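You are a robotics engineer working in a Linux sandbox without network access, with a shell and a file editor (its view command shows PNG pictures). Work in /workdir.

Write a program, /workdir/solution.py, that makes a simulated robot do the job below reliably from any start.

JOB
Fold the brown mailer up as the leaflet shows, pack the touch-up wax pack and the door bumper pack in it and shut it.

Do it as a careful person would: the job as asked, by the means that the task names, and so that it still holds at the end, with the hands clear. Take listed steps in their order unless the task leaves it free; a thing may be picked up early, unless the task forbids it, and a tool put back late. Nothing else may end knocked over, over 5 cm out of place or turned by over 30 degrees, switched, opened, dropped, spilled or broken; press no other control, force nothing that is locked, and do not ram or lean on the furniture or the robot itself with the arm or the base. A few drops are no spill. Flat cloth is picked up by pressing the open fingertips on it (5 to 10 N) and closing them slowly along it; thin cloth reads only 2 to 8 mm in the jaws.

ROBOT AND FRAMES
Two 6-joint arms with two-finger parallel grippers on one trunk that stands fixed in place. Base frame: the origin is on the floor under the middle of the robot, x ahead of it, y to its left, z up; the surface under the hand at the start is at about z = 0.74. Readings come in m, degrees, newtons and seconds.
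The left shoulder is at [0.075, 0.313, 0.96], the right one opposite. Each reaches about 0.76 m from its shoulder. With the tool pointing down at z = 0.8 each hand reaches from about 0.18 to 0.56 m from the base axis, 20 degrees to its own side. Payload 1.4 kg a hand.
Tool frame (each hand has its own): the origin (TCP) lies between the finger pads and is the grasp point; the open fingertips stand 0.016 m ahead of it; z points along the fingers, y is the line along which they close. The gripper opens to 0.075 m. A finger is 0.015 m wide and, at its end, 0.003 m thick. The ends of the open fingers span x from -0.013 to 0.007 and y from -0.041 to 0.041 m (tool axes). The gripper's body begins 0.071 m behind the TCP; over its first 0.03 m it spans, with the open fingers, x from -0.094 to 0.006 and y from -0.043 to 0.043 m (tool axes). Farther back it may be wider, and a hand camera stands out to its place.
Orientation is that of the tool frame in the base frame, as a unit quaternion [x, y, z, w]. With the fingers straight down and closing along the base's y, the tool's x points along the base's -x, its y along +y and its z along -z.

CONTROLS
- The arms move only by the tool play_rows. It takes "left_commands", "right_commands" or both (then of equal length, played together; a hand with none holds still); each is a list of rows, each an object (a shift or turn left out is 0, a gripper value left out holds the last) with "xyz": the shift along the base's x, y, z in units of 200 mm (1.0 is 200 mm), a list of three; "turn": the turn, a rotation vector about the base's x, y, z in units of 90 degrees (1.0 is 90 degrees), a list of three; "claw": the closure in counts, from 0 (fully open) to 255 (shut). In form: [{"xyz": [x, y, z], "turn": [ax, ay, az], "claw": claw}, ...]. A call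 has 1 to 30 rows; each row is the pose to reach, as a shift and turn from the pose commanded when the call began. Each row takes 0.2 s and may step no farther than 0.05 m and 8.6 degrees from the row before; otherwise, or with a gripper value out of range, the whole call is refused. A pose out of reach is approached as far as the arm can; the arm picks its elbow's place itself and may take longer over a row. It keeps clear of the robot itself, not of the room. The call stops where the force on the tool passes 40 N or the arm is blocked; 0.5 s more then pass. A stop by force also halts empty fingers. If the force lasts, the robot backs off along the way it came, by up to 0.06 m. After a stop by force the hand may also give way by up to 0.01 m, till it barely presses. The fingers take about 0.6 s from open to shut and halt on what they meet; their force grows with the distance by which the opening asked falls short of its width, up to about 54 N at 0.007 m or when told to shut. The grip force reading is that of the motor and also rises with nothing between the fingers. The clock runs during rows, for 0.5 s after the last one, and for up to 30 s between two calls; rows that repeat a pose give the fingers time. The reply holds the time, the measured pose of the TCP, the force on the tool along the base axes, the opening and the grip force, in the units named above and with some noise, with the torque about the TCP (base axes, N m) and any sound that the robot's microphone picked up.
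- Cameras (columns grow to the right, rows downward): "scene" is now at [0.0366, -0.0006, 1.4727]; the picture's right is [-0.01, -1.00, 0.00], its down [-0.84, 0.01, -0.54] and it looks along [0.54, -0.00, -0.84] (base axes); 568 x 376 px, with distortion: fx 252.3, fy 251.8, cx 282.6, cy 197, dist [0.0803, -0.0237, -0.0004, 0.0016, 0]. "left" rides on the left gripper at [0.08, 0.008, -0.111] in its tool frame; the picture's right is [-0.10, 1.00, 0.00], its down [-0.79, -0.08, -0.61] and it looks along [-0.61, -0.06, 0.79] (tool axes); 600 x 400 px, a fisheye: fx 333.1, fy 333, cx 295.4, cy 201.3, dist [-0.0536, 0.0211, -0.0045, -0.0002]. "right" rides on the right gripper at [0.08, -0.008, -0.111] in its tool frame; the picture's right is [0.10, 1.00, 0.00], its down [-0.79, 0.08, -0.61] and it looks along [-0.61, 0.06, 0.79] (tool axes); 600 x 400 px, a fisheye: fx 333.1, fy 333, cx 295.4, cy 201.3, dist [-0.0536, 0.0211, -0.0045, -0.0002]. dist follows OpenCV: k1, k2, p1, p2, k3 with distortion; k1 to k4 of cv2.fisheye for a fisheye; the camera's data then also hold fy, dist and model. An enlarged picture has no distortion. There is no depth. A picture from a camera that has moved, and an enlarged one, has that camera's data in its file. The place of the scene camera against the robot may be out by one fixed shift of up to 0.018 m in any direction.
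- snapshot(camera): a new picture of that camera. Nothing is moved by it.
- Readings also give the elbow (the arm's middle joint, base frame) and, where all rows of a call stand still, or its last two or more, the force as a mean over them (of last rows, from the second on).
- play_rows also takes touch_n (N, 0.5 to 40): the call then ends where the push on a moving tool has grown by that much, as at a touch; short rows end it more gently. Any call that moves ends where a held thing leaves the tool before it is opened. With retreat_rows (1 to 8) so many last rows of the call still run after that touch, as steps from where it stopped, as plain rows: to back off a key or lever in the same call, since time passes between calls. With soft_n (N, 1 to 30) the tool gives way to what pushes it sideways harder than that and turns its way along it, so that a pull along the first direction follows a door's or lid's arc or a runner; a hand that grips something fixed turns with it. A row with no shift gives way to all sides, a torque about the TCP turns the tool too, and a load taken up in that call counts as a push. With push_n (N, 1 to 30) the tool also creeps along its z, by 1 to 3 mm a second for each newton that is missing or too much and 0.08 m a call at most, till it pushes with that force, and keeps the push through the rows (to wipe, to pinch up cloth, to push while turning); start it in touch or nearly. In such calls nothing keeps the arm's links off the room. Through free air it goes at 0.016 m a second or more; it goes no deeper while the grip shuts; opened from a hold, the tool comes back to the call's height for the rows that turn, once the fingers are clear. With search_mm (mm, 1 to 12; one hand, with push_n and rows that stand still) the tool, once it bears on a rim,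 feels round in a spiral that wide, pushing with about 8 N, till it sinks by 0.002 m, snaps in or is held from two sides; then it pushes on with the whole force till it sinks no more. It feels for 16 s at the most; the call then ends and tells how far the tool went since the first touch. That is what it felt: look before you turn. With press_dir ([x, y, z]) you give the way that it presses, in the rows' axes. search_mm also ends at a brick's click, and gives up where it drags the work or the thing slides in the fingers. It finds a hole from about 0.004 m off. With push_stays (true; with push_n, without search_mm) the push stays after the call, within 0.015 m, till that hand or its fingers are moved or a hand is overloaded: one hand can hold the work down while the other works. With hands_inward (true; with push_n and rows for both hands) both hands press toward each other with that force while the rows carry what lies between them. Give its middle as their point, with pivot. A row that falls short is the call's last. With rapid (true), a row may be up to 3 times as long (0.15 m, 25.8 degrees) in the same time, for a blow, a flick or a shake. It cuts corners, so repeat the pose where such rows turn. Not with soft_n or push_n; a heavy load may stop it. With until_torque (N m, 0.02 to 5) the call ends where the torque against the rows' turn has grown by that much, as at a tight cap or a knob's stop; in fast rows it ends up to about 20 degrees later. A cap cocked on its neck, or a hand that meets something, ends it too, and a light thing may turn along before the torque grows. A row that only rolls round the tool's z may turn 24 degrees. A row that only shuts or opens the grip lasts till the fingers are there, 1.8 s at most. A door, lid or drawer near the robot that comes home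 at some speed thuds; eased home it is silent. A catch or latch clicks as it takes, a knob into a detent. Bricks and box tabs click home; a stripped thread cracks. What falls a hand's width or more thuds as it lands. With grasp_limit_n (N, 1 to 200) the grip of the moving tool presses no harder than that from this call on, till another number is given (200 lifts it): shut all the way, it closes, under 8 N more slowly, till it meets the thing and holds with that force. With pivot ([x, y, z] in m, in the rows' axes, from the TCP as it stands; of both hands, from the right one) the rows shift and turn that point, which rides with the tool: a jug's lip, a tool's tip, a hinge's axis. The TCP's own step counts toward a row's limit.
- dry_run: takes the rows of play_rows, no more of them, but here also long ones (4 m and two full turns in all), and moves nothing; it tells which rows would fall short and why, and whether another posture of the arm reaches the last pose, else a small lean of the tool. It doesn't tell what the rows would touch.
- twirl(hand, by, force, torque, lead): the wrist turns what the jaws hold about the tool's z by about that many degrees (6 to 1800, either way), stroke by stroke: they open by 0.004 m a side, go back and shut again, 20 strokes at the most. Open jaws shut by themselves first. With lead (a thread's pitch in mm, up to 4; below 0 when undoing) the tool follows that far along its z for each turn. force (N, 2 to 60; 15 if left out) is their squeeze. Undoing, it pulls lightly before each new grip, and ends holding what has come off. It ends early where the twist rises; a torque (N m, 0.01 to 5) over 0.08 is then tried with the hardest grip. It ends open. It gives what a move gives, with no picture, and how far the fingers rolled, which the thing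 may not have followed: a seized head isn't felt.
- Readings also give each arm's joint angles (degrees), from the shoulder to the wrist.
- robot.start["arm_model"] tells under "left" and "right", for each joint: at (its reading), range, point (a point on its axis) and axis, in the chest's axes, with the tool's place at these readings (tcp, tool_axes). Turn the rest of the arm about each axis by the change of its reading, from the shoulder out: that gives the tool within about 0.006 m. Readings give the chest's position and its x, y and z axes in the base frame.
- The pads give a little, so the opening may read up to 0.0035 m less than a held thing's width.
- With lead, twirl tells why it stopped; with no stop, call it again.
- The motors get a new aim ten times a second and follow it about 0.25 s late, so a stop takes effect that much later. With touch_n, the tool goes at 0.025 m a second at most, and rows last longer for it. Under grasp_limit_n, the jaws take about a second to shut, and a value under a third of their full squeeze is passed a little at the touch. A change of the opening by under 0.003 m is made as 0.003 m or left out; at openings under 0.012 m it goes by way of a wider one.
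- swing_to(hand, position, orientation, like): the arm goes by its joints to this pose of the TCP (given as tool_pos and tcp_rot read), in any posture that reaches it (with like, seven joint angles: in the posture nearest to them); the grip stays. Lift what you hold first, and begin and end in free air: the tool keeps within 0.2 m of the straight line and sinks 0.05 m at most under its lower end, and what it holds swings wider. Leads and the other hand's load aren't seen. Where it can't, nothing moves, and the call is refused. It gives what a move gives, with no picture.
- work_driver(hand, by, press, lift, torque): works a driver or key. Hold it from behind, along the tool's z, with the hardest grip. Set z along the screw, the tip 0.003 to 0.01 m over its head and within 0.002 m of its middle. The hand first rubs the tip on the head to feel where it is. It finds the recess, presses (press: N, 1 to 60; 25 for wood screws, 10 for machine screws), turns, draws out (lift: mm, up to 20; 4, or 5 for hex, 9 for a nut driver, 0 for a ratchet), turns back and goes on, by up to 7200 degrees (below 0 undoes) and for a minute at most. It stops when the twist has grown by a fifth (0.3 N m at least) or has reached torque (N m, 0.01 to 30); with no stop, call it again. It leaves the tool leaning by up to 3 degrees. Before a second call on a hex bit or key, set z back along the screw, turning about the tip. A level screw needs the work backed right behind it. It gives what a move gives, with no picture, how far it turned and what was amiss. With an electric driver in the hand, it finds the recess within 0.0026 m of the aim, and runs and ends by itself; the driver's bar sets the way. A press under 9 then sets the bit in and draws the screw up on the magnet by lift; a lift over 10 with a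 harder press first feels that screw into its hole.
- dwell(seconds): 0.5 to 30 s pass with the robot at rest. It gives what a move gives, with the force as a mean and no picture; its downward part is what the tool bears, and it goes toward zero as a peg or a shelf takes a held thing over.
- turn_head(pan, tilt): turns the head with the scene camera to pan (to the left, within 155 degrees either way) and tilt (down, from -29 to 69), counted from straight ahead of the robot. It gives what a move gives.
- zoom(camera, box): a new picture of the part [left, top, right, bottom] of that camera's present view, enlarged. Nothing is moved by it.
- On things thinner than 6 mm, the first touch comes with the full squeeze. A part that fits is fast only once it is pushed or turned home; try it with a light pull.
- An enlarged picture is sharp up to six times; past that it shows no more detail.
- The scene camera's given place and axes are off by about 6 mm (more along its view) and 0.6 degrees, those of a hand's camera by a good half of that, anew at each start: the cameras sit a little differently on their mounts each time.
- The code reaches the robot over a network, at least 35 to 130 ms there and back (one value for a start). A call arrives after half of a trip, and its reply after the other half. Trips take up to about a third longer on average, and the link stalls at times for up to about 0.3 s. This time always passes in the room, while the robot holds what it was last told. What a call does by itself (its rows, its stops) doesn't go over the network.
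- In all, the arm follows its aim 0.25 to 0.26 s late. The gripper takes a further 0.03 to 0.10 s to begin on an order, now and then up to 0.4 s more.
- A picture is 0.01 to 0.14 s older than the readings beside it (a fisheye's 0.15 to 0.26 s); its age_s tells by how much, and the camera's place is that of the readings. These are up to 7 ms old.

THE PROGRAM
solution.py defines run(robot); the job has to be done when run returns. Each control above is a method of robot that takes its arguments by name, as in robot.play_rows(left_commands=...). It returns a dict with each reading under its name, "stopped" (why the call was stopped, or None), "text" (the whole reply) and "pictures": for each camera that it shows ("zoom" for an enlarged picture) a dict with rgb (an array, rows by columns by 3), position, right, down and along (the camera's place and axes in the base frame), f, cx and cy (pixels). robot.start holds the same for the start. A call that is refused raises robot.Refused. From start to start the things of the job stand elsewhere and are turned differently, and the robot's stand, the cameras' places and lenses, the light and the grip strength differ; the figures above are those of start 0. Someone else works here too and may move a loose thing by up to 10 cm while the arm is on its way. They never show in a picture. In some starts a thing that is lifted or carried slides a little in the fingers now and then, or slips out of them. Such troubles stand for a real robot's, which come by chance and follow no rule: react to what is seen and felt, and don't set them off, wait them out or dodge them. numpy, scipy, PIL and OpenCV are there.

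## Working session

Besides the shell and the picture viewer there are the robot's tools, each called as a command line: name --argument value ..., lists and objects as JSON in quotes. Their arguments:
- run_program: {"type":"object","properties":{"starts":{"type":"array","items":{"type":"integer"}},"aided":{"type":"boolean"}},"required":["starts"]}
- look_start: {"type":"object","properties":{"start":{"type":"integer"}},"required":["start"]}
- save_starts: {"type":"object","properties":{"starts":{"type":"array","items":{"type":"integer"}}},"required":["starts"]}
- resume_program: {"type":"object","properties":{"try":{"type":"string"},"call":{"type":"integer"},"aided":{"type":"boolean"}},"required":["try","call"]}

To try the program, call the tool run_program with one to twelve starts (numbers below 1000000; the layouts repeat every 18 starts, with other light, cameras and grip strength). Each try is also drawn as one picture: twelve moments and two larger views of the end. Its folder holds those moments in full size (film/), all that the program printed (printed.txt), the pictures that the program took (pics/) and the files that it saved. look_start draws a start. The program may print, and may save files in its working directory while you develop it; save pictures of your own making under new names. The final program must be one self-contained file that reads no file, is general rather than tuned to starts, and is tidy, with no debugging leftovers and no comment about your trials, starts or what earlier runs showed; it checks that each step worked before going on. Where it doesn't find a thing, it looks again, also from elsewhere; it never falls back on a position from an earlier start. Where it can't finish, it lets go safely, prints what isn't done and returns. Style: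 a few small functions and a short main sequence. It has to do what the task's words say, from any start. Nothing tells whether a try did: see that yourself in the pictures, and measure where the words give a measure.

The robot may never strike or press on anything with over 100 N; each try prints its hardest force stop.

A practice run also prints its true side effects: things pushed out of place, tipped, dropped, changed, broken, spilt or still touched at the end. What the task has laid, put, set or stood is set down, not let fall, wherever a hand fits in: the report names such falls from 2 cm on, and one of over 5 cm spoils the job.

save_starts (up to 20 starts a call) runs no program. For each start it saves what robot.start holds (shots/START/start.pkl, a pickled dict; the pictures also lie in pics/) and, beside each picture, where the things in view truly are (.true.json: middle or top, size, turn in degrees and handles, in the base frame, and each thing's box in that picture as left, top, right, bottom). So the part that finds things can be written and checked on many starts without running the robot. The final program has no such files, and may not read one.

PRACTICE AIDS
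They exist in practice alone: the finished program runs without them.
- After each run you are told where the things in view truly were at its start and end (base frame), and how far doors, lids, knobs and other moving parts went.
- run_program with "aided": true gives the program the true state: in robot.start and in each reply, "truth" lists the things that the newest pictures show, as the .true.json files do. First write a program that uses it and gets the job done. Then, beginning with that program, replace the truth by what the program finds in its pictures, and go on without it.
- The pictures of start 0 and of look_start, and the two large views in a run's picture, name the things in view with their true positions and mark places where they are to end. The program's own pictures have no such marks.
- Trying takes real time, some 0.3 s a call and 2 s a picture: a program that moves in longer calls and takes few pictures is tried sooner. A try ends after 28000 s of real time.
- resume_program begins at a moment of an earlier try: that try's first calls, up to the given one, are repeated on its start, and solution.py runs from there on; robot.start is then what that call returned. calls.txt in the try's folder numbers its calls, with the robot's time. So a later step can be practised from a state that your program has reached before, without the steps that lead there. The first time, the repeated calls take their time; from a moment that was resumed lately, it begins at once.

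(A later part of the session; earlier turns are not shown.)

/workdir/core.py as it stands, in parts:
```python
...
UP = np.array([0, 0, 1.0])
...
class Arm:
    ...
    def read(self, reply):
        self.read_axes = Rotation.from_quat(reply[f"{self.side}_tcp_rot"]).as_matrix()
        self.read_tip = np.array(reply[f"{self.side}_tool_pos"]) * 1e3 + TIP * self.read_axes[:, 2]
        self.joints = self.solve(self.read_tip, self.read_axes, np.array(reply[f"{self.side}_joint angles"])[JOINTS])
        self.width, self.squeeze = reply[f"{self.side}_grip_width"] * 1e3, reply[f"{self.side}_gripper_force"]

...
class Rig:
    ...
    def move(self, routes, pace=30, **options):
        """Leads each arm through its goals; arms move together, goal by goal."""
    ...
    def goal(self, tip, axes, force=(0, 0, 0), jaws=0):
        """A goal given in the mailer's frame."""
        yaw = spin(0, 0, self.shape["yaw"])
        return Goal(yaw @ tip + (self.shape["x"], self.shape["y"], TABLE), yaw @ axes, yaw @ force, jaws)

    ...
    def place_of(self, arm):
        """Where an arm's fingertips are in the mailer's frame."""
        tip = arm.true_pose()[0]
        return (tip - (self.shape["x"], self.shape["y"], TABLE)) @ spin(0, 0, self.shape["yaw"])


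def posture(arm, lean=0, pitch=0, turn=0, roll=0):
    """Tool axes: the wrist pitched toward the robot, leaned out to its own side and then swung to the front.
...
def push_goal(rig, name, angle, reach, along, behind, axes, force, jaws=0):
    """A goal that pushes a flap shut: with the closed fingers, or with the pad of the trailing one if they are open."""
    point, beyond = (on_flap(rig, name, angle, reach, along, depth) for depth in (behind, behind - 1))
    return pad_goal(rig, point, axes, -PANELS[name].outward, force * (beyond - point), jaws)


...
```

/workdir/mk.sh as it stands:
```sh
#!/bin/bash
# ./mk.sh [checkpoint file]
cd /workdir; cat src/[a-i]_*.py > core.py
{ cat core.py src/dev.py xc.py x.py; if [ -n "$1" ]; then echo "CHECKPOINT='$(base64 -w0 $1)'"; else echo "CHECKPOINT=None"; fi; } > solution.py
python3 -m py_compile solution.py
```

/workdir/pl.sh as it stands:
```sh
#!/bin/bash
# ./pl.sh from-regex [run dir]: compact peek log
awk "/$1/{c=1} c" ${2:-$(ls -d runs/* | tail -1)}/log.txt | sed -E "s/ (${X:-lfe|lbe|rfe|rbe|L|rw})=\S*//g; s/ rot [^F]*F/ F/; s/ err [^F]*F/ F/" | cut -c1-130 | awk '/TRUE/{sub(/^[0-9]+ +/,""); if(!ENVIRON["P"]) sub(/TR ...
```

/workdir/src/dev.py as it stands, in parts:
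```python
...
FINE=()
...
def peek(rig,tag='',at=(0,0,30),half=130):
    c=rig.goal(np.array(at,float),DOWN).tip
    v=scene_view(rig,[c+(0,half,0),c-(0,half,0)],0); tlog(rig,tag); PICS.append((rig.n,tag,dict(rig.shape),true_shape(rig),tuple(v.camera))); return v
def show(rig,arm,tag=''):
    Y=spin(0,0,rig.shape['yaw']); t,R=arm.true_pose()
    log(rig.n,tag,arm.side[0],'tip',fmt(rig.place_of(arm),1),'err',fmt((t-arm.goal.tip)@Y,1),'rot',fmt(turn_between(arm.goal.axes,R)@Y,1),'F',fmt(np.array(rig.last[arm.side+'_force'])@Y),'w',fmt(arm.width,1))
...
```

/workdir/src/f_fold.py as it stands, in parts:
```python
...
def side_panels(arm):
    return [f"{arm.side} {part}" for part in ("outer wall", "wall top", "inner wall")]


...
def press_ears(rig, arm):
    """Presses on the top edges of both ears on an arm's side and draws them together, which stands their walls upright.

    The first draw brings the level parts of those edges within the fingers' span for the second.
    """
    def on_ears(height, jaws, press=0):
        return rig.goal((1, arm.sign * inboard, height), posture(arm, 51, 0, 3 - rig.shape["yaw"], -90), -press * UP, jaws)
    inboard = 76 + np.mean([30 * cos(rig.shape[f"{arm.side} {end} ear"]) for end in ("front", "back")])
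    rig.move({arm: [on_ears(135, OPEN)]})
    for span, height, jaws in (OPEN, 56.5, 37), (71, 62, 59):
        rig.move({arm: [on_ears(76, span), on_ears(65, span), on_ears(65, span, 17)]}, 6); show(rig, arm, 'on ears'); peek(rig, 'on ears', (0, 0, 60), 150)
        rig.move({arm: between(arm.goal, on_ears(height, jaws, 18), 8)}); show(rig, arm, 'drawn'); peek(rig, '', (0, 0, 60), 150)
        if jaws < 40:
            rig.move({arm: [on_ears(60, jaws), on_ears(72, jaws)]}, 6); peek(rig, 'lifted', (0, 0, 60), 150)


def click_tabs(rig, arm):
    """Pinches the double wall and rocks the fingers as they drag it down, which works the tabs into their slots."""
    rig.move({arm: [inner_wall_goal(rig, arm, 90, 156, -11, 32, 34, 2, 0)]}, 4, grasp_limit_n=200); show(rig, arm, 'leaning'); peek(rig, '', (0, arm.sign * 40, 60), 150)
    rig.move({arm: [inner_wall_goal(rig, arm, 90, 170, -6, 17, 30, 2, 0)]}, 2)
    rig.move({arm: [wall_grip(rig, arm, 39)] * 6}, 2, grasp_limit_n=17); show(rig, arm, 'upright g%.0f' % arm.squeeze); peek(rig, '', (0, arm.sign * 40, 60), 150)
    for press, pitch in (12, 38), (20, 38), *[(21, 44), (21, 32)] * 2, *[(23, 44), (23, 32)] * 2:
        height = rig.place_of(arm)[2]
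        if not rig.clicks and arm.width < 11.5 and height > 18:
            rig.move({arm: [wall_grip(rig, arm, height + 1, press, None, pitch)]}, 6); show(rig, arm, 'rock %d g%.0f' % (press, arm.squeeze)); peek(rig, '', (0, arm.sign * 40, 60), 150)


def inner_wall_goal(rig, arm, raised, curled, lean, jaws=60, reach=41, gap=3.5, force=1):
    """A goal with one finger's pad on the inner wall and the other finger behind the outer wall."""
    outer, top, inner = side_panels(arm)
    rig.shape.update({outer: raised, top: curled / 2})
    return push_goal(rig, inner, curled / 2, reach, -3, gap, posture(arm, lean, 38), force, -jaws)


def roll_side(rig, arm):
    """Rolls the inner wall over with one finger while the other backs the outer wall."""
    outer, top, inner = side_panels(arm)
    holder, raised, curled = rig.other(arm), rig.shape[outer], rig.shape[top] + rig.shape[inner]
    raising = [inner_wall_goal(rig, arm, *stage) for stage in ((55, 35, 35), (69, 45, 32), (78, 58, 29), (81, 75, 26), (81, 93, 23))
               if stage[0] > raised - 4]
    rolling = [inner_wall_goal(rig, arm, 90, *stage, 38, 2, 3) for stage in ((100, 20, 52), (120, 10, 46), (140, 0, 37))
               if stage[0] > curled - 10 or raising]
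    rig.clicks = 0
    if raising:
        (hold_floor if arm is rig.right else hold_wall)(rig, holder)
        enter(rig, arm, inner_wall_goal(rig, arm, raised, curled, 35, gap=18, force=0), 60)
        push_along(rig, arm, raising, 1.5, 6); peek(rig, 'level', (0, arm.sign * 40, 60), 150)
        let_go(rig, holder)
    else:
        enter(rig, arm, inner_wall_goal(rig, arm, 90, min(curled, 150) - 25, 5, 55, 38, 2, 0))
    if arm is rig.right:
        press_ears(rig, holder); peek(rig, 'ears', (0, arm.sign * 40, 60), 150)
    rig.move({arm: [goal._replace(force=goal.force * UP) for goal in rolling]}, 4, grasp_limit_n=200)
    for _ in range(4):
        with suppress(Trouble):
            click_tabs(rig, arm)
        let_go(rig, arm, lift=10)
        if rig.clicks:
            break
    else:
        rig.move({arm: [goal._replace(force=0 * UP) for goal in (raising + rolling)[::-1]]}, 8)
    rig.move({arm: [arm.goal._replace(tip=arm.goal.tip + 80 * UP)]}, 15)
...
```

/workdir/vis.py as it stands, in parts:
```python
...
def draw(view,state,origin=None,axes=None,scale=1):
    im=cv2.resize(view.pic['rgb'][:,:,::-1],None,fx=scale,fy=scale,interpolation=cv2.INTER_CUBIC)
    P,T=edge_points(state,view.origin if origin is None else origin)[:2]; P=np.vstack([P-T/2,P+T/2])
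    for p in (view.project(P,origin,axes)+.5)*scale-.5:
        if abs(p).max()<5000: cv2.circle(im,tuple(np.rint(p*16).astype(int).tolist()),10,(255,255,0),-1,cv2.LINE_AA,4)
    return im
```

```bash
cd /workdir && ./pl.sh level
```

```text
 |level  F=77.4 B=69.7 ro=94.4 rt=59.4 ri=19.7
280 on ears l tip -0.5 77.1 65.2 F 2 -0 17 w 74.8 |on ears  F=77.8 B=70.0 ro=94.1 rt=61.2 ri=17.8
282 drawn l tip -1.9 78.1 58.0 F -0 0 19 w 37.2 | F=91.3 B=84.2 ro=90.4 rt=68.3 ri=16.3 |lifted  F=90.7 B=83.6 ro=90.4 rt=68.7 ri=16.2
286 on ears l tip -2.3 78.5 62.5 F -2 1 18 w 70.8 |on ears  F=90.4 B=85.4 ro=90.4 rt=68.8 ri=15.8
288 drawn l tip -4.4 78.2 61.1 F 0 2 18 w 59.4 | F=91.3 B=91.1 ro=90.3 rt=69.1 ri=15.4 |ears  F=91.3 B=91.1 ro=90.3 rt=69.1 ri=15.4
292 leaning r tip -0.0 -81.6 39.6 F 2 0 -0 w 32.2 | F=91.2 B=91.1 ro=90.4 rt=79.4 ri=74.3
294 play_rows stopped in row 5 (right hand): the held thing left the tool; the commanded pose is now the measured one ['stopped in
296 upright g23 r tip 1.5 -90.1 40.5 F 2 3 -1 w 8.7 | F=91.2 B=91.1 ro=90.3 rt=66.2 ri=113.7
298 rock 12 g23 r tip 0.9 -91.2 39.4 F 0 1 6 w 8.7 | F=91.2 B=91.1 ro=90.3 rt=66.2 ri=113.7
300 rock 20 g23 r tip 0.5 -92.5 39.0 F -3 -0 19 w 8.7 | F=91.2 B=91.1 ro=90.3 rt=66.5 ri=113.4
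302 rock 21 g24 r tip -0.6 -92.0 38.9 F 1 -3 15 w 8.7 | F=91.2 B=91.1 ro=90.2 rt=67.1 ri=112.8
304 rock 21 g23 r tip -0.3 -91.8 36.6 F -7 -1 18 w 9.0 | F=91.2 B=91.1 ro=90.3 rt=68.0 ri=112.0
306 rock 21 g24 r tip 0.1 -91.9 36.8 F 2 -0 16 w 9.0 | F=91.2 B=91.1 ro=90.3 rt=68.1 ri=111.9
308 rock 21 g24 r tip 0.1 -92.0 34.4 F -6 -1 17 w 9.0 | F=91.2 B=91.1 ro=90.3 rt=68.5 ri=111.5
310 rock 23 g24 r tip -0.2 -92.9 33.7 F 1 0 17 w 9.0 | F=91.2 B=91.1 ro=90.3 rt=68.6 ri=111.4
312 rock 23 g24 r tip 0.5 -92.1 31.5 F -7 -2 20 w 9.0 | F=91.2 B=91.1 ro=90.3 rt=69.3 ri=110.8
314 rock 23 g23 r tip 0.0 -93.1 31.3 F 0 0 18 w 9.0 | F=91.2 B=91.1 ro=90.2 rt=69.4 ri=110.6
316 rock 23 g24 r tip 0.9 -92.1 29.3 F -7 -1 20 w 9.0 | F=91.2 B=91.1 ro=90.3 rt=70.0 ri=110.0
STOPPED
```

```bash
cd /workdir
python3 - <<'E'
f='src/f_fold.py'
s=open(f).read()
i=s.index('def click_tabs'); j=s.index('def roll_side')
s=s[:i]+'''def click_tabs(rig, arm):
    """Comes down astride the double wall till the palm bears on it, and pinches it, so that the tabs drop into their slots."""
    def bearing(press, jaws=None, pitch=49):
        return rig.goal((19, arm.sign * 89, rig.place_of(arm)[2] - 1), posture(arm, 0, pitch), -press * UP, jaws)
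    rig.move({arm: [inner_wall_goal(rig, arm, 90, 156, -11, 32, 36, 2, 0)]}, 4, grasp_limit_n=200); show(rig, arm, 'leaning'); peek(rig, '', (0, arm.sign * 40, 60), 150)
    rig.move({arm: [inner_wall_goal(rig, arm, 90, 170, -6, 17, 35, 2, 0), bearing(0, 13)]}, 2); show(rig, arm, 'upright g%.0f' % arm.squeeze); peek(rig, '', (0, arm.sign * 40, 60), 150)
    for press in 9, 10, 11:
        rig.move({arm: [bearing(press)]}, 4); show(rig, arm, 'down g%.0f' % arm.squeeze); peek(rig, '', (0, arm.sign * 40, 60), 150)
    rig.move({arm: [bearing(12, 0)] * 6}, grasp_limit_n=18); show(rig, arm, 'closed g%.0f' % arm.squeeze); peek(rig, '', (0, arm.sign * 40, 60), 150)
    for press, pitch in (20, 49), (22, 52), (22, 48), (24, 52), (24, 48):
        if not rig.clicks:
            rig.move({arm: [bearing(press, None, pitch)]}, 4); show(rig, arm, 'rock g%.0f' % arm.squeeze); peek(rig, '', (0, arm.sign * 40, 60), 150)


def inner_wall_goal(rig, arm, raised, curled, lean, jaws=60, reach=41, gap=3.5, force=1):
    """A goal with one finger's pad on the inner wall and the other finger behind the outer wall."""
    outer, top, inner = side_panels(arm)
    rig.shape.update({outer: raised, top: curled / 2})
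    along, pitch = (np.interp(curled, (60, 100), ends) for ends in ((5, 19), (42, 49)))
    return push_goal(rig, inner, curled / 2, reach, along, gap, posture(arm, lean, pitch), force, -jaws)


'''+s[j:]
open(f,'w').write(s)
E
./mk.sh runs/087_start9/ck_266_roll_side_r.pkl
```

```text
(no output)
```

resume_program --try "087_start9" --call 266 --aided true

```text
start 9: the program ran to its end; ended at 659 s after 47 calls; force stops 0; side effects: care box right inner is still touched; care box left front ear is still touched; care box left back ear is still touched; picture: runs/093_start9/film.png
truly, at the start (base frame, m): brown mailer middle [0.27, 0.034, 0.741], turned -112.0 degrees; touch-up wax pack middle [0.375, 0.379, 0.749], turned -15.0 degrees; brown mailer inside top [0.274, 0.033, 0.743], turned -112.0 degrees; door bumper pack middle [0.352, -0.286, 0.749], turned 44.0 degrees; brown mailer right back ear middle [0.307, -0.105, 0.741], turned to 0.0 degrees (shut 90.0, open 0.0); brown mailer back wall middle [0.352, 0.001, 0.741], turned to -0.0 degrees (shut 90.0, open 0.0); brown mailer right lid wing middle [0.392, -0.13, 0.741], turned to 0.0 degrees (shut 90.0, open 0.0); brown mailer right outer wall middle [0.223, -0.082, 0.741], turned to -0.0 degrees (shut 90.0, open 0.0); brown mailer right wall top middle [0.21, -0.114, 0.741], turned to 0.0 degrees (shut 90.0, open 0.0); brown mailer lid middle [0.432, -0.032, 0.741], turned to -0.0 degrees (shut 90.0, open 0.0); brown mailer left outer wall middle [0.318, 0.15, 0.741], turned to -0.0 degrees (shut 90.0, open 0.0); brown mailer right inner wall middle [0.197, -0.146, 0.741], turned to 0.0 degrees (shut 90.0, open 0.0); brown mailer left wall top middle [0.331, 0.182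, 0.741], turned to 0.0 degrees (shut 90.0, open 0.0); brown mailer left front ear middle [0.234, 0.173, 0.741], turned to -0.0 degrees (shut 90.0, open 0.0); brown mailer left inner wall middle [0.344, 0.214, 0.741], turned to 0.0 degrees (shut 90.0, open 0.0); brown mailer left back ear middle [0.394, 0.108, 0.741], turned to 0.0 degrees (shut 90.0, open 0.0)
truly, at the end (base frame, m): brown mailer middle [0.415, -0.017, 0.741], turned -96.0 degrees; touch-up wax pack middle [0.375, 0.379, 0.749], turned -15.0 degrees; brown mailer inside top [0.419, -0.017, 0.743], turned -96.0 degrees; door bumper pack middle [0.401, -0.387, 0.749], turned 44.0 degrees; brown mailer right wall top middle [0.406, -0.107, 0.805], turned to 76.0 degrees (shut 90.0, open 0.0); brown mailer right inner wall middle [0.41, -0.073, 0.806], turned to 16.2 degrees (shut 90.0, open 0.0); brown mailer right outer wall middle [0.406, -0.11, 0.773], turned to 88.9 degrees (shut 90.0, open 0.0); brown mailer left front ear middle [0.394, 0.079, 0.771], turned to 83.3 degrees (shut 90.0, open 0.0); brown mailer left back ear middle [0.454, 0.07, 0.771], turned to 90.1 degrees (shut 90.0, open 0.0); brown mailer right back ear middle [0.437, -0.109, 0.771], turned to 89.5 degrees (shut 90.0, open 0.0); brown mailer right lid wing middle [0.454, -0.126, 0.86], turned to 9.1 degrees (shut 90.0, open 0.0); brown mailer right front ear middle [0.376, -0.103, 0.771], turned to 89.9 degrees (shut 90.0, open 0.0); brown mailer left lid wing middle [0.478, 0.083, 0.86], turned to 0.1 degrees (shut 90.0, open 0.0); brown mailer left outer wall middle [0.427, 0.108, 0.742], turned to 0.0 degrees (shut 90.0, open 0.0); brown mailer lid middle [0.468, -0.022, 0.859], turned to 0.9 degrees (shut 90.0, open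 0.0); brown mailer left wall top middle [0.431, 0.142, 0.742], turned to 0.2 degrees (shut 90.0, open 0.0)
truly, parts that move: brown mailer right back ear turns from 90 (shut) to 0 (open) degrees: 0 at the start, 0 to 108.2 on the way, 89.5 at the end; brown mailer back wall turns from 90 (shut) to 0 (open) degrees: -0 at the start, -0 to 91.1 on the way, 91.1 at the end; brown mailer right lid wing turns from 90 (shut) to 0 (open) degrees: 0 at the start, -0.8 to 9.9 on the way, 9.1 at the end; brown mailer right outer wall turns from 90 (shut) to 0 (open) degrees: -0 at the start, -0 to 94.3 on the way, 88.9 at the end; brown mailer right wall top turns from 90 (shut) to 0 (open) degrees: 0 at the start, 0 to 76 on the way, 76 at the end; brown mailer lid turns from 90 (shut) to 0 (open) degrees: -0 at the start, -0 to 2.4 on the way, 0.9 at the end; brown mailer left outer wall turns from 90 (shut) to 0 (open) degrees: -0 at the start, -0 to -0 on the way, 0 at the end; brown mailer right inner wall turns from 90 (shut) to 0 (open) degrees: 0 at the start, 0 to 24 on the way, 16.2 at the end
```

```bash
cd /workdir && ./pl.sh lifted
```

```text
 |lifted  F=91.7 B=84.6 ro=90.4 rt=64.4 ri=16.3
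286 on ears l tip -2.1 78.6 62.1 F -3 -1 17 w 70.8 |on ears  F=91.1 B=86.8 ro=90.4 rt=64.5 ri=16.1
288 drawn l tip -3.2 78.4 60.6 F 0 -0 18 w 59.9 | F=92.3 B=91.1 ro=90.3 rt=65.1 ri=15.8 |ears  F=92.3 B=91.1 ro=90.3 rt=65.1 ri=15.8
292 leaning r tip 48.6 -64.2 74.6 F -2 -2 8 w 33.3 | F=92.3 B=91.1 ro=90.0 rt=68.7 ri=24.0
294 upright g0 r tip 23.1 -88.0 76.9 F 2 2 -0 w 13.4 | F=92.3 B=91.1 ro=89.9 rt=67.3 ri=14.2
296 down g0 r tip 19.5 -88.8 73.8 F 3 2 5 w 13.4 | F=92.3 B=91.1 ro=89.7 rt=72.1 ri=18.8
298 down g0 r tip 20.9 -86.7 72.8 F -0 0 11 w 13.7 | F=92.3 B=91.1 ro=89.6 rt=72.5 ri=19.7
300 down g1 r tip 21.0 -87.1 72.3 F -2 -1 14 w 13.7 | F=92.3 B=91.1 ro=89.5 rt=72.6 ri=19.7
302 closed g13 r tip 22.6 -90.1 72.6 F 0 -0 14 w 0.0 | F=92.3 B=91.1 ro=89.4 rt=73.5 ri=16.8
304 rock g13 r tip 23.6 -90.1 71.9 F -1 0 14 w 0.0 | F=92.3 B=91.1 ro=89.2 rt=75.4 ri=16.4
306 rock g13 r tip 22.0 -83.2 72.7 F 1 0 15 w 0.0 | F=92.3 B=91.1 ro=89.1 rt=75.7 ri=16.4
308 rock g13 r tip 19.6 -85.3 71.9 F -3 -0 12 w 0.0 | F=92.3 B=91.1 ro=89.0 rt=75.7 ri=16.4
310 rock g13 r tip 22.1 -83.9 72.8 F 1 0 15 w 0.0 | F=92.3 B=91.1 ro=89.0 rt=75.9 ri=16.2
312 rock g13 r tip 19.8 -85.2 72.1 F -1 -0 12 w 0.0 | F=92.3 B=91.1 ro=88.9 rt=76.0 ri=16.2
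STOPPED
```

```bash
cd /workdir
python3 - <<'E'
def sub(f,a,b,c=1):
    s=open(f).read(); assert a in s,(f,a); open(f,'w').write(s.replace(a,b,c))
f='src/f_fold.py'
sub(f,"""((100, 20, 52), (120, 10, 46), (140, 0, 37))
               if stage[0] > curled - 10 or raising]""","""((100, 20, 52), (118, 11, 47), (140, 0, 37))]
    rolling = [goal._replace(force=goal.force * UP) for goal in rolling]""")
sub(f,"""    if arm is rig.right:
        press_ears(rig, holder); peek(rig, 'ears', (0, arm.sign * 40, 60), 150)
    rig.move({arm: [goal._replace(force=goal.force * UP) for goal in rolling]}, 4, grasp_limit_n=200)
""","""    rig.move({arm: rolling[:2]}, 4, grasp_limit_n=200); show(rig, arm, 'dipped'); peek(rig, '', (0, arm.sign * 40, 60), 150)
    if arm is rig.right:
        press_ears(rig, holder)
    rig.move({arm: rolling[2:]}, 4)
""")
E
./mk.sh runs/087_start9/ck_266_roll_side_r.pkl
```

```text
(no output)
```

resume_program --try "087_start9" --call 266 --aided true

```text
start 9: the program ran to its end; ended at 895 s after 186 calls; force stops 8, the hardest at 49 N; side effects: care box front is still touched; care box left front ear is still touched; picture: runs/094_start9/film.png
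truly, at the start (base frame, m): brown mailer middle [0.27, 0.034, 0.741], turned -112.0 degrees; touch-up wax pack middle [0.375, 0.379, 0.749], turned -15.0 degrees; brown mailer inside top [0.274, 0.033, 0.743], turned -112.0 degrees; door bumper pack middle [0.352, -0.286, 0.749], turned 44.0 degrees; brown mailer right back ear middle [0.307, -0.105, 0.741], turned to 0.0 degrees (shut 90.0, open 0.0); brown mailer back wall middle [0.352, 0.001, 0.741], turned to -0.0 degrees (shut 90.0, open 0.0); brown mailer right lid wing middle [0.392, -0.13, 0.741], turned to 0.0 degrees (shut 90.0, open 0.0); brown mailer right outer wall middle [0.223, -0.082, 0.741], turned to -0.0 degrees (shut 90.0, open 0.0); brown mailer right wall top middle [0.21, -0.114, 0.741], turned to 0.0 degrees (shut 90.0, open 0.0); brown mailer lid middle [0.432, -0.032, 0.741], turned to -0.0 degrees (shut 90.0, open 0.0); brown mailer left outer wall middle [0.318, 0.15, 0.741], turned to -0.0 degrees (shut 90.0, open 0.0); brown mailer right inner wall middle [0.197, -0.146, 0.741], turned to 0.0 degrees (shut 90.0, open 0.0); brown mailer left wall top middle [0.331, 0.182, 0.741], turned to 0.0 degrees (shut 90.0, open 0.0); brown mailer left front ear middle [0.234, 0.173, 0.741], turned to -0.0 degrees (shut 90.0, open 0.0); brown mailer left inner wall middle [0.344, 0.214, 0.741], turned to 0.0 degrees (shut 90.0, open 0.0); brown mailer left back ear middle [0.394, 0.108, 0.741], turned to 0.0 degrees (shut 90.0, open 0.0)
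truly, at the end (base frame, m): brown mailer middle [0.362, 0.366, 0.904], turned -172.0 degrees; touch-up wax pack middle [0.372, 0.403, 0.749], turned 6.0 degrees; brown mailer inside top [0.363, 0.362, 0.904], turned -172.0 degrees; door bumper pack middle [0.401, -0.387, 0.749], turned 44.0 degrees; brown mailer front wall middle [0.316, 0.422, 0.937], turned to 51.5 degrees (shut 90.0, open 0.0); brown mailer left front ear middle [0.37, 0.405, 1.008], turned to 95.3 degrees (shut 90.0, open 0.0); brown mailer right front ear middle [0.252, 0.39, 0.866], turned to 71.9 degrees (shut 90.0, open 0.0); brown mailer back wall middle [0.37, 0.292, 0.906], turned to 67.3 degrees (shut 90.0, open 0.0); brown mailer left outer wall middle [0.442, 0.377, 1.0], turned to -0.1 degrees (shut 90.0, open 0.0); brown mailer left back ear middle [0.419, 0.317, 0.99], turned to 72.4 degrees (shut 90.0, open 0.0); brown mailer right outer wall middle [0.275, 0.35, 0.819], turned to 24.2 degrees (shut 90.0, open 0.0); brown mailer right back ear middle [0.297, 0.301, 0.847], turned to 88.7 degrees (shut 90.0, open 0.0); brown mailer right inner wall middle [0.227, 0.326, 0.826], turned to 70.3 degrees (shut 90.0, open 0.0); brown mailer right wall top middle [0.245, 0.34, 0.804], turned to 7.6 degrees (shut 90.0, open 0.0); brown mailer left wall top middle [0.465, 0.38, 1.026], turned to 0.4 degrees (shut 90.0, open 0.0); brown mailer lid middle [0.331, 0.226, 0.946], turned to -0.3 degrees (shut 90.0, open 0.0)
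truly, parts that move: brown mailer right back ear turns from 90 (shut) to 0 (open) degrees: 0 at the start, 0 to 153.4 on the way, 88.7 at the end; brown mailer back wall turns from 90 (shut) to 0 (open) degrees: -0 at the start, -0 to 92.1 on the way, 67.3 at the end; brown mailer right lid wing turns from 90 (shut) to 0 (open) degrees: 0 at the start, 0 to 20 on the way, 16.9 at the end; brown mailer right outer wall turns from 90 (shut) to 0 (open) degrees: -0 at the start, -0 to 94.4 on the way, 24.2 at the end; brown mailer right wall top turns from 90 (shut) to 0 (open) degrees: 0 at the start, -6.9 to 64 on the way, 7.6 at the end; brown mailer lid turns from 90 (shut) to 0 (open) degrees: -0 at the start, -7.1 to 2.4 on the way, -0.3 at the end; brown mailer left outer wall turns from 90 (shut) to 0 (open) degrees: -0 at the start, -0.1 to 7 on the way, -0.1 at the end; brown mailer right inner wall turns from 90 (shut) to 0 (open) degrees: 0 at the start, 0 to 121.1 on the way, 70.3 at the end
```

```bash
cd /workdir && ./pl.sh level
```

```text
 |level  F=77.4 B=69.5 ro=94.1 rt=56.9 ri=17.6
279 dipped r tip 23.8 -73.2 52.7 F -2 -2 4 w 47.6 | F=77.3 B=69.1 ro=93.9 rt=44.7 ri=70.3
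282 on ears l tip -0.4 77.7 65.2 F 1 -1 18 w 74.8 |on ears  F=77.9 B=69.1 ro=93.2 rt=44.4 ri=72.2
284 drawn l tip -4.6 78.0 58.3 F -3 1 19 w 35.6 | F=79.0 B=84.9 ro=90.3 rt=51.0 ri=69.7 |lifted  F=78.4 B=82.0 ro=89.9 rt=52.1 ri=69.7
288 on ears l tip -3.7 78.4 63.2 F -3 1 16 w 70.3 |on ears  F=78.4 B=81.2 ro=89.6 rt=52.3 ri=69.7
290 drawn l tip -4.6 78.7 61.9 F -3 1 19 w 59.9 | F=79.0 B=87.0 ro=89.4 rt=52.5 ri=69.7
293 leaning r tip 20.5 -85.6 37.8 F -1 -5 -0 w 31.1 | F=79.0 B=87.1 ro=90.4 rt=57.9 ri=100.6
295 play_rows stopped in row 13 (right hand): the held thing left the tool; the commanded pose is now the measured one ['stopped i
296 upright g3 r tip 22.4 -91.0 39.4 F 2 3 -1 w 13.2 | F=80.2 B=86.5 ro=90.3 rt=52.2 ri=120.5
298 play_rows stopped in row 1 (right hand): the held thing left the tool; the commanded pose is now the measured one ['stopped in
299 down g2 r tip 10.4 -91.5 30.3 F 2 1 3 w 12.9 | F=80.8 B=84.8 ro=90.4 rt=53.5 ri=121.1
301 down g2 r tip 3.5 -92.4 16.8 F -2 -1 14 w 12.9 | F=80.8 B=84.7 ro=90.4 rt=54.7 ri=120.8
303 down g2 r tip 3.8 -93.0 16.0 F -8 -3 27 w 12.9 | F=81.2 B=84.4 ro=90.4 rt=59.5 ri=116.7
305 closed g17 r tip 3.5 -95.6 14.2 F -10 -4 29 w 9.2 | F=81.6 B=84.3 ro=90.4 rt=63.3 ri=116.5
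307 rock g16 r tip 2.4 -97.3 11.6 F -9 -4 32 w 9.0 | F=81.7 B=84.2 ro=90.4 rt=63.6 ri=116.2
309 play_rows stopped in row 2 (right hand): the force on the tool passed its limit at 47 N (the readings are from after the stop)
311 leaning r tip 11.2 -91.0 28.5 F -2 -4 0 w 30.2 |tilt 5 z 749.0 F=81.6 B=81.8 lo=5 ro=90.3 rt=52.0 ri=113.4
313 upright g0 r tip 11.1 -94.1 18.8 F 2 3 -2 w 12.6 |tilt 1 z 743.0 F=81.7 B=81.8 ro=90.3 rt=58.0 ri=118.9
315 down g2 r tip 8.7 -96.0 14.2 F -5 -3 23 w 12.9 | F=81.7 B=81.7 ro=90.3 rt=58.9 ri=118.0
317 down g3 r tip 8.7 -96.1 13.8 F -8 -4 30 w 13.2 | F=81.7 B=81.7 ro=90.3 rt=59.0 ri=117.7
319 down g2 r tip 8.5 -96.5 12.9 F -7 -3 29 w 13.2 | F=81.7 B=81.7 ro=90.3 rt=59.1 ri=117.7
321 closed g30 r tip 7.9 -99.0 10.5 F -10 -8 30 w 9.5 | F=81.7 B=81.7 ro=90.4 rt=60.1 ri=119.5
323 rock g30 r tip 7.5 -99.6 10.3 F -8 -8 38 w 9.5 | F=81.7 B=81.7 ro=90.4 rt=60.1 ri=119.5
325 play_rows stopped in row 2 (right hand): the force on the tool passed its limit at 46 N (the readings are from after the stop)
327 leaning r tip 12.3 -90.9 28.4 F -3 -5 1 w 30.5 |tilt 4 z 749.0 F=81.2 B=81.2 lo=4 ro=90.2 rt=52.3 ri=113.4
329 upright g2 r tip 11.1 -93.6 18.7 F 2 3 -2 w 11.5 |tilt 1 z 743.0 F=81.3 B=81.3 ro=90.4 rt=57.8 ri=119.8
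331 down g2 r tip 9.0 -95.4 14.3 F -6 -1 23 w 11.8 | F=81.5 B=81.4 ro=90.3 rt=59.2 ri=118.6
333 down g3 r tip 9.0 -95.5 14.1 F -7 -3 28 w 11.8 | F=81.5 B=81.6 ro=90.3 rt=59.6 ri=118.2
335 down g3 r tip 8.2 -96.2 12.7 F -6 -3 28 w 11.8 | F=81.5 B=81.6 ro=90.3 rt=59.7 ri=118.1
337 closed g30 r tip 7.9 -97.3 10.4 F -9 -7 30 w 9.2 | F=81.5 B=81.7 ro=90.4 rt=60.3 ri=119.4
339 play_rows stopped in row 5 (right hand): the force on the tool passed its limit at 40 N (the readings are from after the stop)
341 leaning r tip 12.5 -91.1 28.5 F -4 -3 -0 w 30.2 |tilt 4 z 749.0 F=81.3 B=81.3 lo=4 ro=89.7 rt=52.2 ri=113.5
343 upright g1 r tip 10.4 -95.0 17.7 F 1 3 -2 w 12.6 |tilt 1 z 743.0 F=81.5 B=81.2 ro=90.3 rt=57.0 ri=119.7
345 down g3 r tip 8.4 -96.9 13.8 F -6 -2 24 w 12.9 | F=81.5 B=81.4 ro=90.3 rt=58.1 ri=118.6
347 down g3 r tip 7.9 -97.3 12.4 F -8 -5 29 w 12.9 | F=81.5 B=81.5 ro=90.3 rt=58.3 ri=118.3
349 down g4 r tip 7.2 -98.4 10.2 F -8 -3 30 w 13.2 | F=81.5 B=81.6 ro=90.3 rt=58.4 ri=118.2
351 closed g30 r tip 7.5 -99.4 9.9 F -10 -7 34 w 9.2 | F=81.5 B=81.6 ro=90.4 rt=59.6 ri=120.0
353 play_rows stopped in row 3 (right hand): the force on the tool passed its limit at 43 N (the readings are from after the stop)
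361 SV 408 -4 -3 d(-2 +1 +0.9) F=77/84 B=79. ro=52. rt=58/36 ri=52/72 ag 0.10 0.09
== 361_roll_side_r
367 f1.5 r tip -2.0 -158.5 80.1 F 0 2 -3 w 60.2
368 f1.3 r tip -4.5 -128.3 83.8 F 0 0 -2 w 60.2
369 f0.1 r tip -6.3 -107.1 74.2 F -4 -3 2 w 60.2
370 f0.0 r tip -0.8 -106.3 66.2 F -10 -8 10 w 60.5
371 f0.0 r tip 14.2 -90.2 63.5 F -2 -1 4 w 60.2 |level  F=83.9 B=79.5 ro=64.5 rt=37.3 ri=77.2
374 dipped r tip 28.5 -65.7 61.0 F -2 -4 7 w 49.6 | F=83.7 B=92.1 ro=79.4 rt=23.6 ri=89.4
377 on ears l tip -9.0 79.9 59.5 F -1 0 19 w 75.0 |on ears  F=75.3 B=91.4 ro=79.8 rt=21.7 ri=91.3 lw=-1
379 drawn l tip -9.9 75.7 62.1 F -2 1 22 w 37.5 | F=92.1 B=91.5 ro=79.8 rt=21.7 ri=91.3 lw=-1 |lifted  F=84.0 B=91.5 ro=79.8 rt=21.7 ri=91.3 lw=-1
383 on ears l tip -10.9 79.1 59.6 F 0 1 18 w 71.4 |on ears  F=75.4 B=91.5 ro=79.9 rt=21.8 ri=91.3 lw=-1
385 drawn l tip -16.8 78.5 58.8 F -4 1 21 w 59.4 | F=74.8 B=91.5 ro=79.9 rt=21.8 ri=91.3 lw=-1
388 leaning r tip 44.9 -52.7 83.7 F -12 -18 18 w 43.1 |tilt 7 z 753.0 F=72.3 B=90.7 lo=7 ro=83.2 rt=-1.6 ri=113.1
391 upright g0 r tip 15.8 -93.2 78.0 F 3 4 -1 w 13.7 | F=55.0 B=79.7 ro=62.9 rt=15.2 ri=90.6
393 down g0 r tip 19.5 -93.1 75.7 F -2 -2 15 w 13.7 | F=54.9 B=79.7 ro=66.3 rt=15.3 ri=90.3
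395 down g0 r tip 23.1 -89.4 75.1 F -1 -2 13 w 13.7 | F=55.0 B=79.7 ro=70.9 rt=15.3 ri=89.8
397 down g0 r tip 24.6 -88.9 75.4 F 0 -0 14 w 13.7 | F=55.0 B=79.7 ro=71.8 rt=15.3 ri=89.6
399 closed g18 r tip 22.3 -102.0 72.0 F -0 -3 15 w 0.0 | F=55.0 B=79.7 ro=58.4 rt=16.7 ri=89.6
401 play_rows stopped in row 5 (left hand): the held thing left the tool; the commanded pose is now the measured one ['stopped in 
402 rock g18 r tip -39.5 -149.6 7.0 F 4 -6 -0 w 0.0 | F=60.3 B=77.2 ro=6.6 rt=16.1 ri=94.4
404 play_rows stopped in row 13 (right hand): the force on the tool passed its limit at 45 N (the readings are from after the stop
406 leaning r tip 18.7 -92.5 32.4 F -2 -5 2 w 31.9 | F=66.6 B=73.4 ro=30.2 rt=11.0 ri=76.2
```

```bash
cd /workdir
python3 - <<'E'
def sub(f,a,b,c=1):
    s=open(f).read(); assert a in s,(f,a); open(f,'w').write(s.replace(a,b,c))
f='src/f_fold.py'
sub(f,"""    rig.move({arm: rolling[:2]}, 4, grasp_limit_n=200); show(rig, arm, 'dipped'); peek(rig, '', (0, arm.sign * 40, 60), 150)
    if arm is rig.right:
        press_ears(rig, holder)
    rig.move({arm: rolling[2:]}, 4)
""","""    if arm is rig.right:
        press_ears(rig, holder)
    rig.move({arm: rolling}, 4, grasp_limit_n=200); show(rig, arm, 'rolled'); peek(rig, '', (0, arm.sign * 40, 60), 150)
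""")
sub(f,"""peek(rig, 'lifted', (0, 0, 60), 150)
""","""peek(rig, 'lifted', (0, 0, 60), 150)
    rig.move({arm: [on_ears(62, 62.5, 14)] * 2}); show(rig, arm, 'eased'); peek(rig, '', (0, 0, 60), 150)
""")
s=open(f).read()
i=s.index('def click_tabs'); j=s.index('def inner_wall_goal')
s=s[:i]+'''def click_tabs(rig, arm):
    """Comes down astride the double wall till the palm bears on it, and pinches it, so that the tabs drop into their slots."""
    def astride_wall(height, press=0, jaws=None, pitch=50):
        return rig.goal((20, arm.sign * 89, height), posture(arm, 0, pitch), -press * UP, jaws)
    rig.move({arm: [inner_wall_goal(rig, arm, 90, 156, -11, 32, 36, 2, 0)]}, 4, grasp_limit_n=200); show(rig, arm, 'leaning'); peek(rig, '', (0, arm.sign * 40, 60), 150)
    rig.move({arm: [inner_wall_goal(rig, arm, 90, 170, -6, 17, 35, 2, 0), astride_wall(30, 0, 13)]}, 2); show(rig, arm, 'upright g%.0f' % arm.squeeze); peek(rig, '', (0, arm.sign * 40, 60), 150)
    rig.move({arm: [astride_wall(23, 5)]}, 3); show(rig, arm, 'down g%.0f' % arm.squeeze); peek(rig, '', (0, arm.sign * 40, 60), 150)
    rig.move({arm: [astride_wall(rig.place_of(arm)[2], 11)]}, 3); show(rig, arm, 'down g%.0f' % arm.squeeze); peek(rig, '', (0, arm.sign * 40, 60), 150)
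    rig.move({arm: [arm.goal._replace(jaws=0)] * 6}, grasp_limit_n=18); show(rig, arm, 'closed g%.0f' % arm.squeeze); peek(rig, '', (0, arm.sign * 40, 60), 150)
    height = rig.place_of(arm)[2]
    for press, pitch in (17, 50), (20, 53), (20, 50), (23, 53), (23, 50):
        if not rig.clicks:
            rig.move({arm: [astride_wall(height + pitch - 50, press, None, pitch)]}, 4); show(rig, arm, 'rock g%.0f' % arm.squeeze); peek(rig, '', (0, arm.sign * 40, 60), 150)


'''+s[j:]
open(f,'w').write(s)
E
cat > x.py <<'E'
STOP='none'; PEEK=True; FINE=('F','B','rt','ri','ro')
_click=click_tabs
def click_tabs(rig,arm):
    try: _click(rig,arm)
    finally: raise SystemExit
experiment=whole
E
./mk.sh runs/087_start9/ck_266_roll_side_r.pkl
```

```text
(no output)
```

resume_program --try "087_start9" --call 266 --aided true

```text
start 9: the program ran to its end; ended at 660 s after 48 calls; force stops 0; side effects: care box right side is still touched; care box right inner is still touched; care box left front ear is still touched; care box left back ear is still touched; picture: runs/095_start9/film.png
truly, at the start (base frame, m): brown mailer middle [0.27, 0.034, 0.741], turned -112.0 degrees; touch-up wax pack middle [0.375, 0.379, 0.749], turned -15.0 degrees; brown mailer inside top [0.274, 0.033, 0.743], turned -112.0 degrees; door bumper pack middle [0.352, -0.286, 0.749], turned 44.0 degrees; brown mailer right back ear middle [0.307, -0.105, 0.741], turned to 0.0 degrees (shut 90.0, open 0.0); brown mailer back wall middle [0.352, 0.001, 0.741], turned to -0.0 degrees (shut 90.0, open 0.0); brown mailer right lid wing middle [0.392, -0.13, 0.741], turned to 0.0 degrees (shut 90.0, open 0.0); brown mailer right outer wall middle [0.223, -0.082, 0.741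], turned to -0.0 degrees (shut 90.0, open 0.0); brown mailer right wall top middle [0.21, -0.114, 0.741], turned to 0.0 degrees (shut 90.0, open 0.0); brown mailer lid middle [0.432, -0.032, 0.741], turned to -0.0 degrees (shut 90.0, open 0.0); brown mailer left outer wall middle [0.318, 0.15, 0.741], turned to -0.0 degrees (shut 90.0, open 0.0); brown mailer right inner wall middle [0.197, -0.146, 0.741], turned to 0.0 degrees (shut 90.0, open 0.0); brown mailer left wall top middle [0.331, 0.182, 0.741], turned to 0.0 degrees (shut 90.0, open 0.0); brown mailer left front ear middle [0.234, 0.173, 0.741], turned to -0.0 degrees (shut 90.0, open 0.0); brown mailer left inner wall middle [0.344, 0.214, 0.741], turned to 0.0 degrees (shut 90.0, open 0.0); brown mailer left back ear middle [0.394, 0.108, 0.741], turned to 0.0 degrees (shut 90.0, open 0.0)
truly, at the end (base frame, m): brown mailer middle [0.415, -0.017, 0.741], turned -96.0 degrees; touch-up wax pack middle [0.375, 0.379, 0.749], turned -15.0 degrees; brown mailer inside top [0.419, -0.017, 0.743], turned -96.0 degrees; door bumper pack middle [0.401, -0.387, 0.749], turned 44.0 degrees; brown mailer right inner wall middle [0.406, -0.103, 0.775], turned to 105.2 degrees (shut 90.0, open 0.0); brown mailer right outer wall middle [0.405, -0.109, 0.773], turned to 90.3 degrees (shut 90.0, open 0.0); brown mailer right back ear middle [0.441, -0.11, 0.775], turned to 89.9 degrees (shut 90.0, open 0.0); brown mailer right wall top middle [0.405, -0.106, 0.805], turned to 75.0 degrees (shut 90.0, open 0.0); brown mailer right front ear middle [0.372, -0.103, 0.773], turned to 89.9 degrees (shut 90.0, open 0.0); brown mailer left front ear middle [0.391, 0.079, 0.773], turned to 83.9 degrees (shut 90.0, open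 0.0); brown mailer left back ear middle [0.46, 0.07, 0.775], turned to 87.3 degrees (shut 90.0, open 0.0); brown mailer left outer wall middle [0.428, 0.108, 0.742], turned to 0.1 degrees (shut 90.0, open 0.0); brown mailer left lid wing middle [0.496, 0.081, 0.859], turned to 0.1 degrees (shut 90.0, open 0.0); brown mailer right lid wing middle [0.47, -0.128, 0.859], turned to 9.7 degrees (shut 90.0, open 0.0); brown mailer left wall top middle [0.432, 0.142, 0.742], turned to 0.2 degrees (shut 90.0, open 0.0); brown mailer back wall middle [0.475, -0.023, 0.773], turned to 82.6 degrees (shut 90.0, open 0.0)
truly, parts that move: brown mailer right back ear turns from 90 (shut) to 0 (open) degrees: 0 at the start, 0 to 108.7 on the way, 89.9 at the end; brown mailer back wall turns from 90 (shut) to 0 (open) degrees: -0 at the start, -0 to 90.4 on the way, 82.6 at the end; brown mailer right lid wing turns from 90 (shut) to 0 (open) degrees: 0 at the start, 0 to 9.9 on the way, 9.7 at the end; brown mailer right outer wall turns from 90 (shut) to 0 (open) degrees: -0 at the start, -0 to 94.3 on the way, 90.3 at the end; brown mailer right wall top turns from 90 (shut) to 0 (open) degrees: 0 at the start, 0 to 99.1 on the way, 75 at the end; brown mailer lid turns from 90 (shut) to 0 (open) degrees: -0 at the start, -0 to 2.4 on the way, 2.3 at the end; brown mailer left outer wall turns from 90 (shut) to 0 (open) degrees: -0 at the start, -0 to 0.1 on the way, 0.1 at the end; brown mailer right inner wall turns from 90 (shut) to 0 (open) degrees: 0 at the start, 0 to 110 on the way, 105.2 at the end
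```

```bash
cd /workdir && ./pl.sh level
```

```text
 |level  F=77.4 B=69.5 ro=94.1 rt=57.8 ri=18.1
280 on ears l tip 0.2 77.2 65.0 F 1 -1 18 w 74.5 |on ears  F=78.4 B=69.6 ro=92.9 rt=62.1 ri=17.0
282 drawn l tip -0.9 78.1 56.8 F -2 0 18 w 35.8 | F=91.7 B=87.9 ro=90.2 rt=66.3 ri=16.4 |lifted  F=91.1 B=82.3 ro=90.2 rt=66.8 ri=16.3
286 on ears l tip -6.4 78.1 62.4 F -2 1 18 w 70.3 |on ears  F=91.1 B=86.7 ro=90.1 rt=66.9 ri=16.1
288 drawn l tip -7.7 78.9 60.6 F 1 1 19 w 60.2 | F=92.3 B=90.4 ro=90.1 rt=67.7 ri=15.6
290 eased l tip -8.5 78.3 61.3 F -3 1 18 w 62.7 | F=90.6 B=89.7 ro=90.3 rt=67.9 ri=15.1
292 rolled r tip 20.2 -76.5 41.0 F -2 -2 3 w 37.0 | F=90.6 B=89.7 ro=90.4 rt=99.1 ri=38.7
294 leaning r tip 20.9 -83.4 38.6 F -2 -3 2 w 31.4 | F=90.6 B=89.8 ro=90.4 rt=99.1 ri=56.8
296 play_rows stopped in row 13 (right hand): the held thing left the tool; the commanded pose is now the measured one ['stopped i
297 upright g6 r tip 24.2 -88.8 39.5 F -1 2 4 w 12.6 | F=86.0 B=82.5 ro=90.2 rt=70.2 ri=103.7
299 down g8 r tip 25.8 -89.4 33.6 F -6 -4 14 w 13.2 | F=86.0 B=82.5 ro=90.4 rt=69.9 ri=104.1
301 down g7 r tip 23.6 -89.1 32.9 F 2 0 6 w 12.9 | F=86.0 B=82.5 ro=90.3 rt=69.9 ri=104.2
303 closed g18 r tip 23.5 -91.1 32.5 F 2 -2 8 w 9.0 | F=86.0 B=82.5 ro=90.2 rt=70.1 ri=110.0
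305 rock g19 r tip 23.2 -92.5 31.8 F -2 -2 18 w 9.0 | F=86.0 B=82.5 ro=90.1 rt=70.5 ri=109.6
307 rock g18 r tip 22.5 -93.3 31.8 F 5 -2 14 w 9.0 | F=86.0 B=82.5 ro=90.0 rt=70.8 ri=109.3
309 rock g19 r tip 24.4 -93.8 31.4 F -1 -1 13 w 9.0 | F=86.0 B=82.5 ro=90.3 rt=73.1 ri=107.1
311 rock g19 r tip 22.4 -93.6 31.2 F 5 -1 13 w 9.0 | F=86.0 B=82.6 ro=90.0 rt=73.2 ri=106.9
313 rock g19 r tip 23.3 -92.7 31.1 F 1 -0 13 w 9.0 | F=86.0 B=82.6 ro=90.3 rt=75.0 ri=105.2
STOPPED
```

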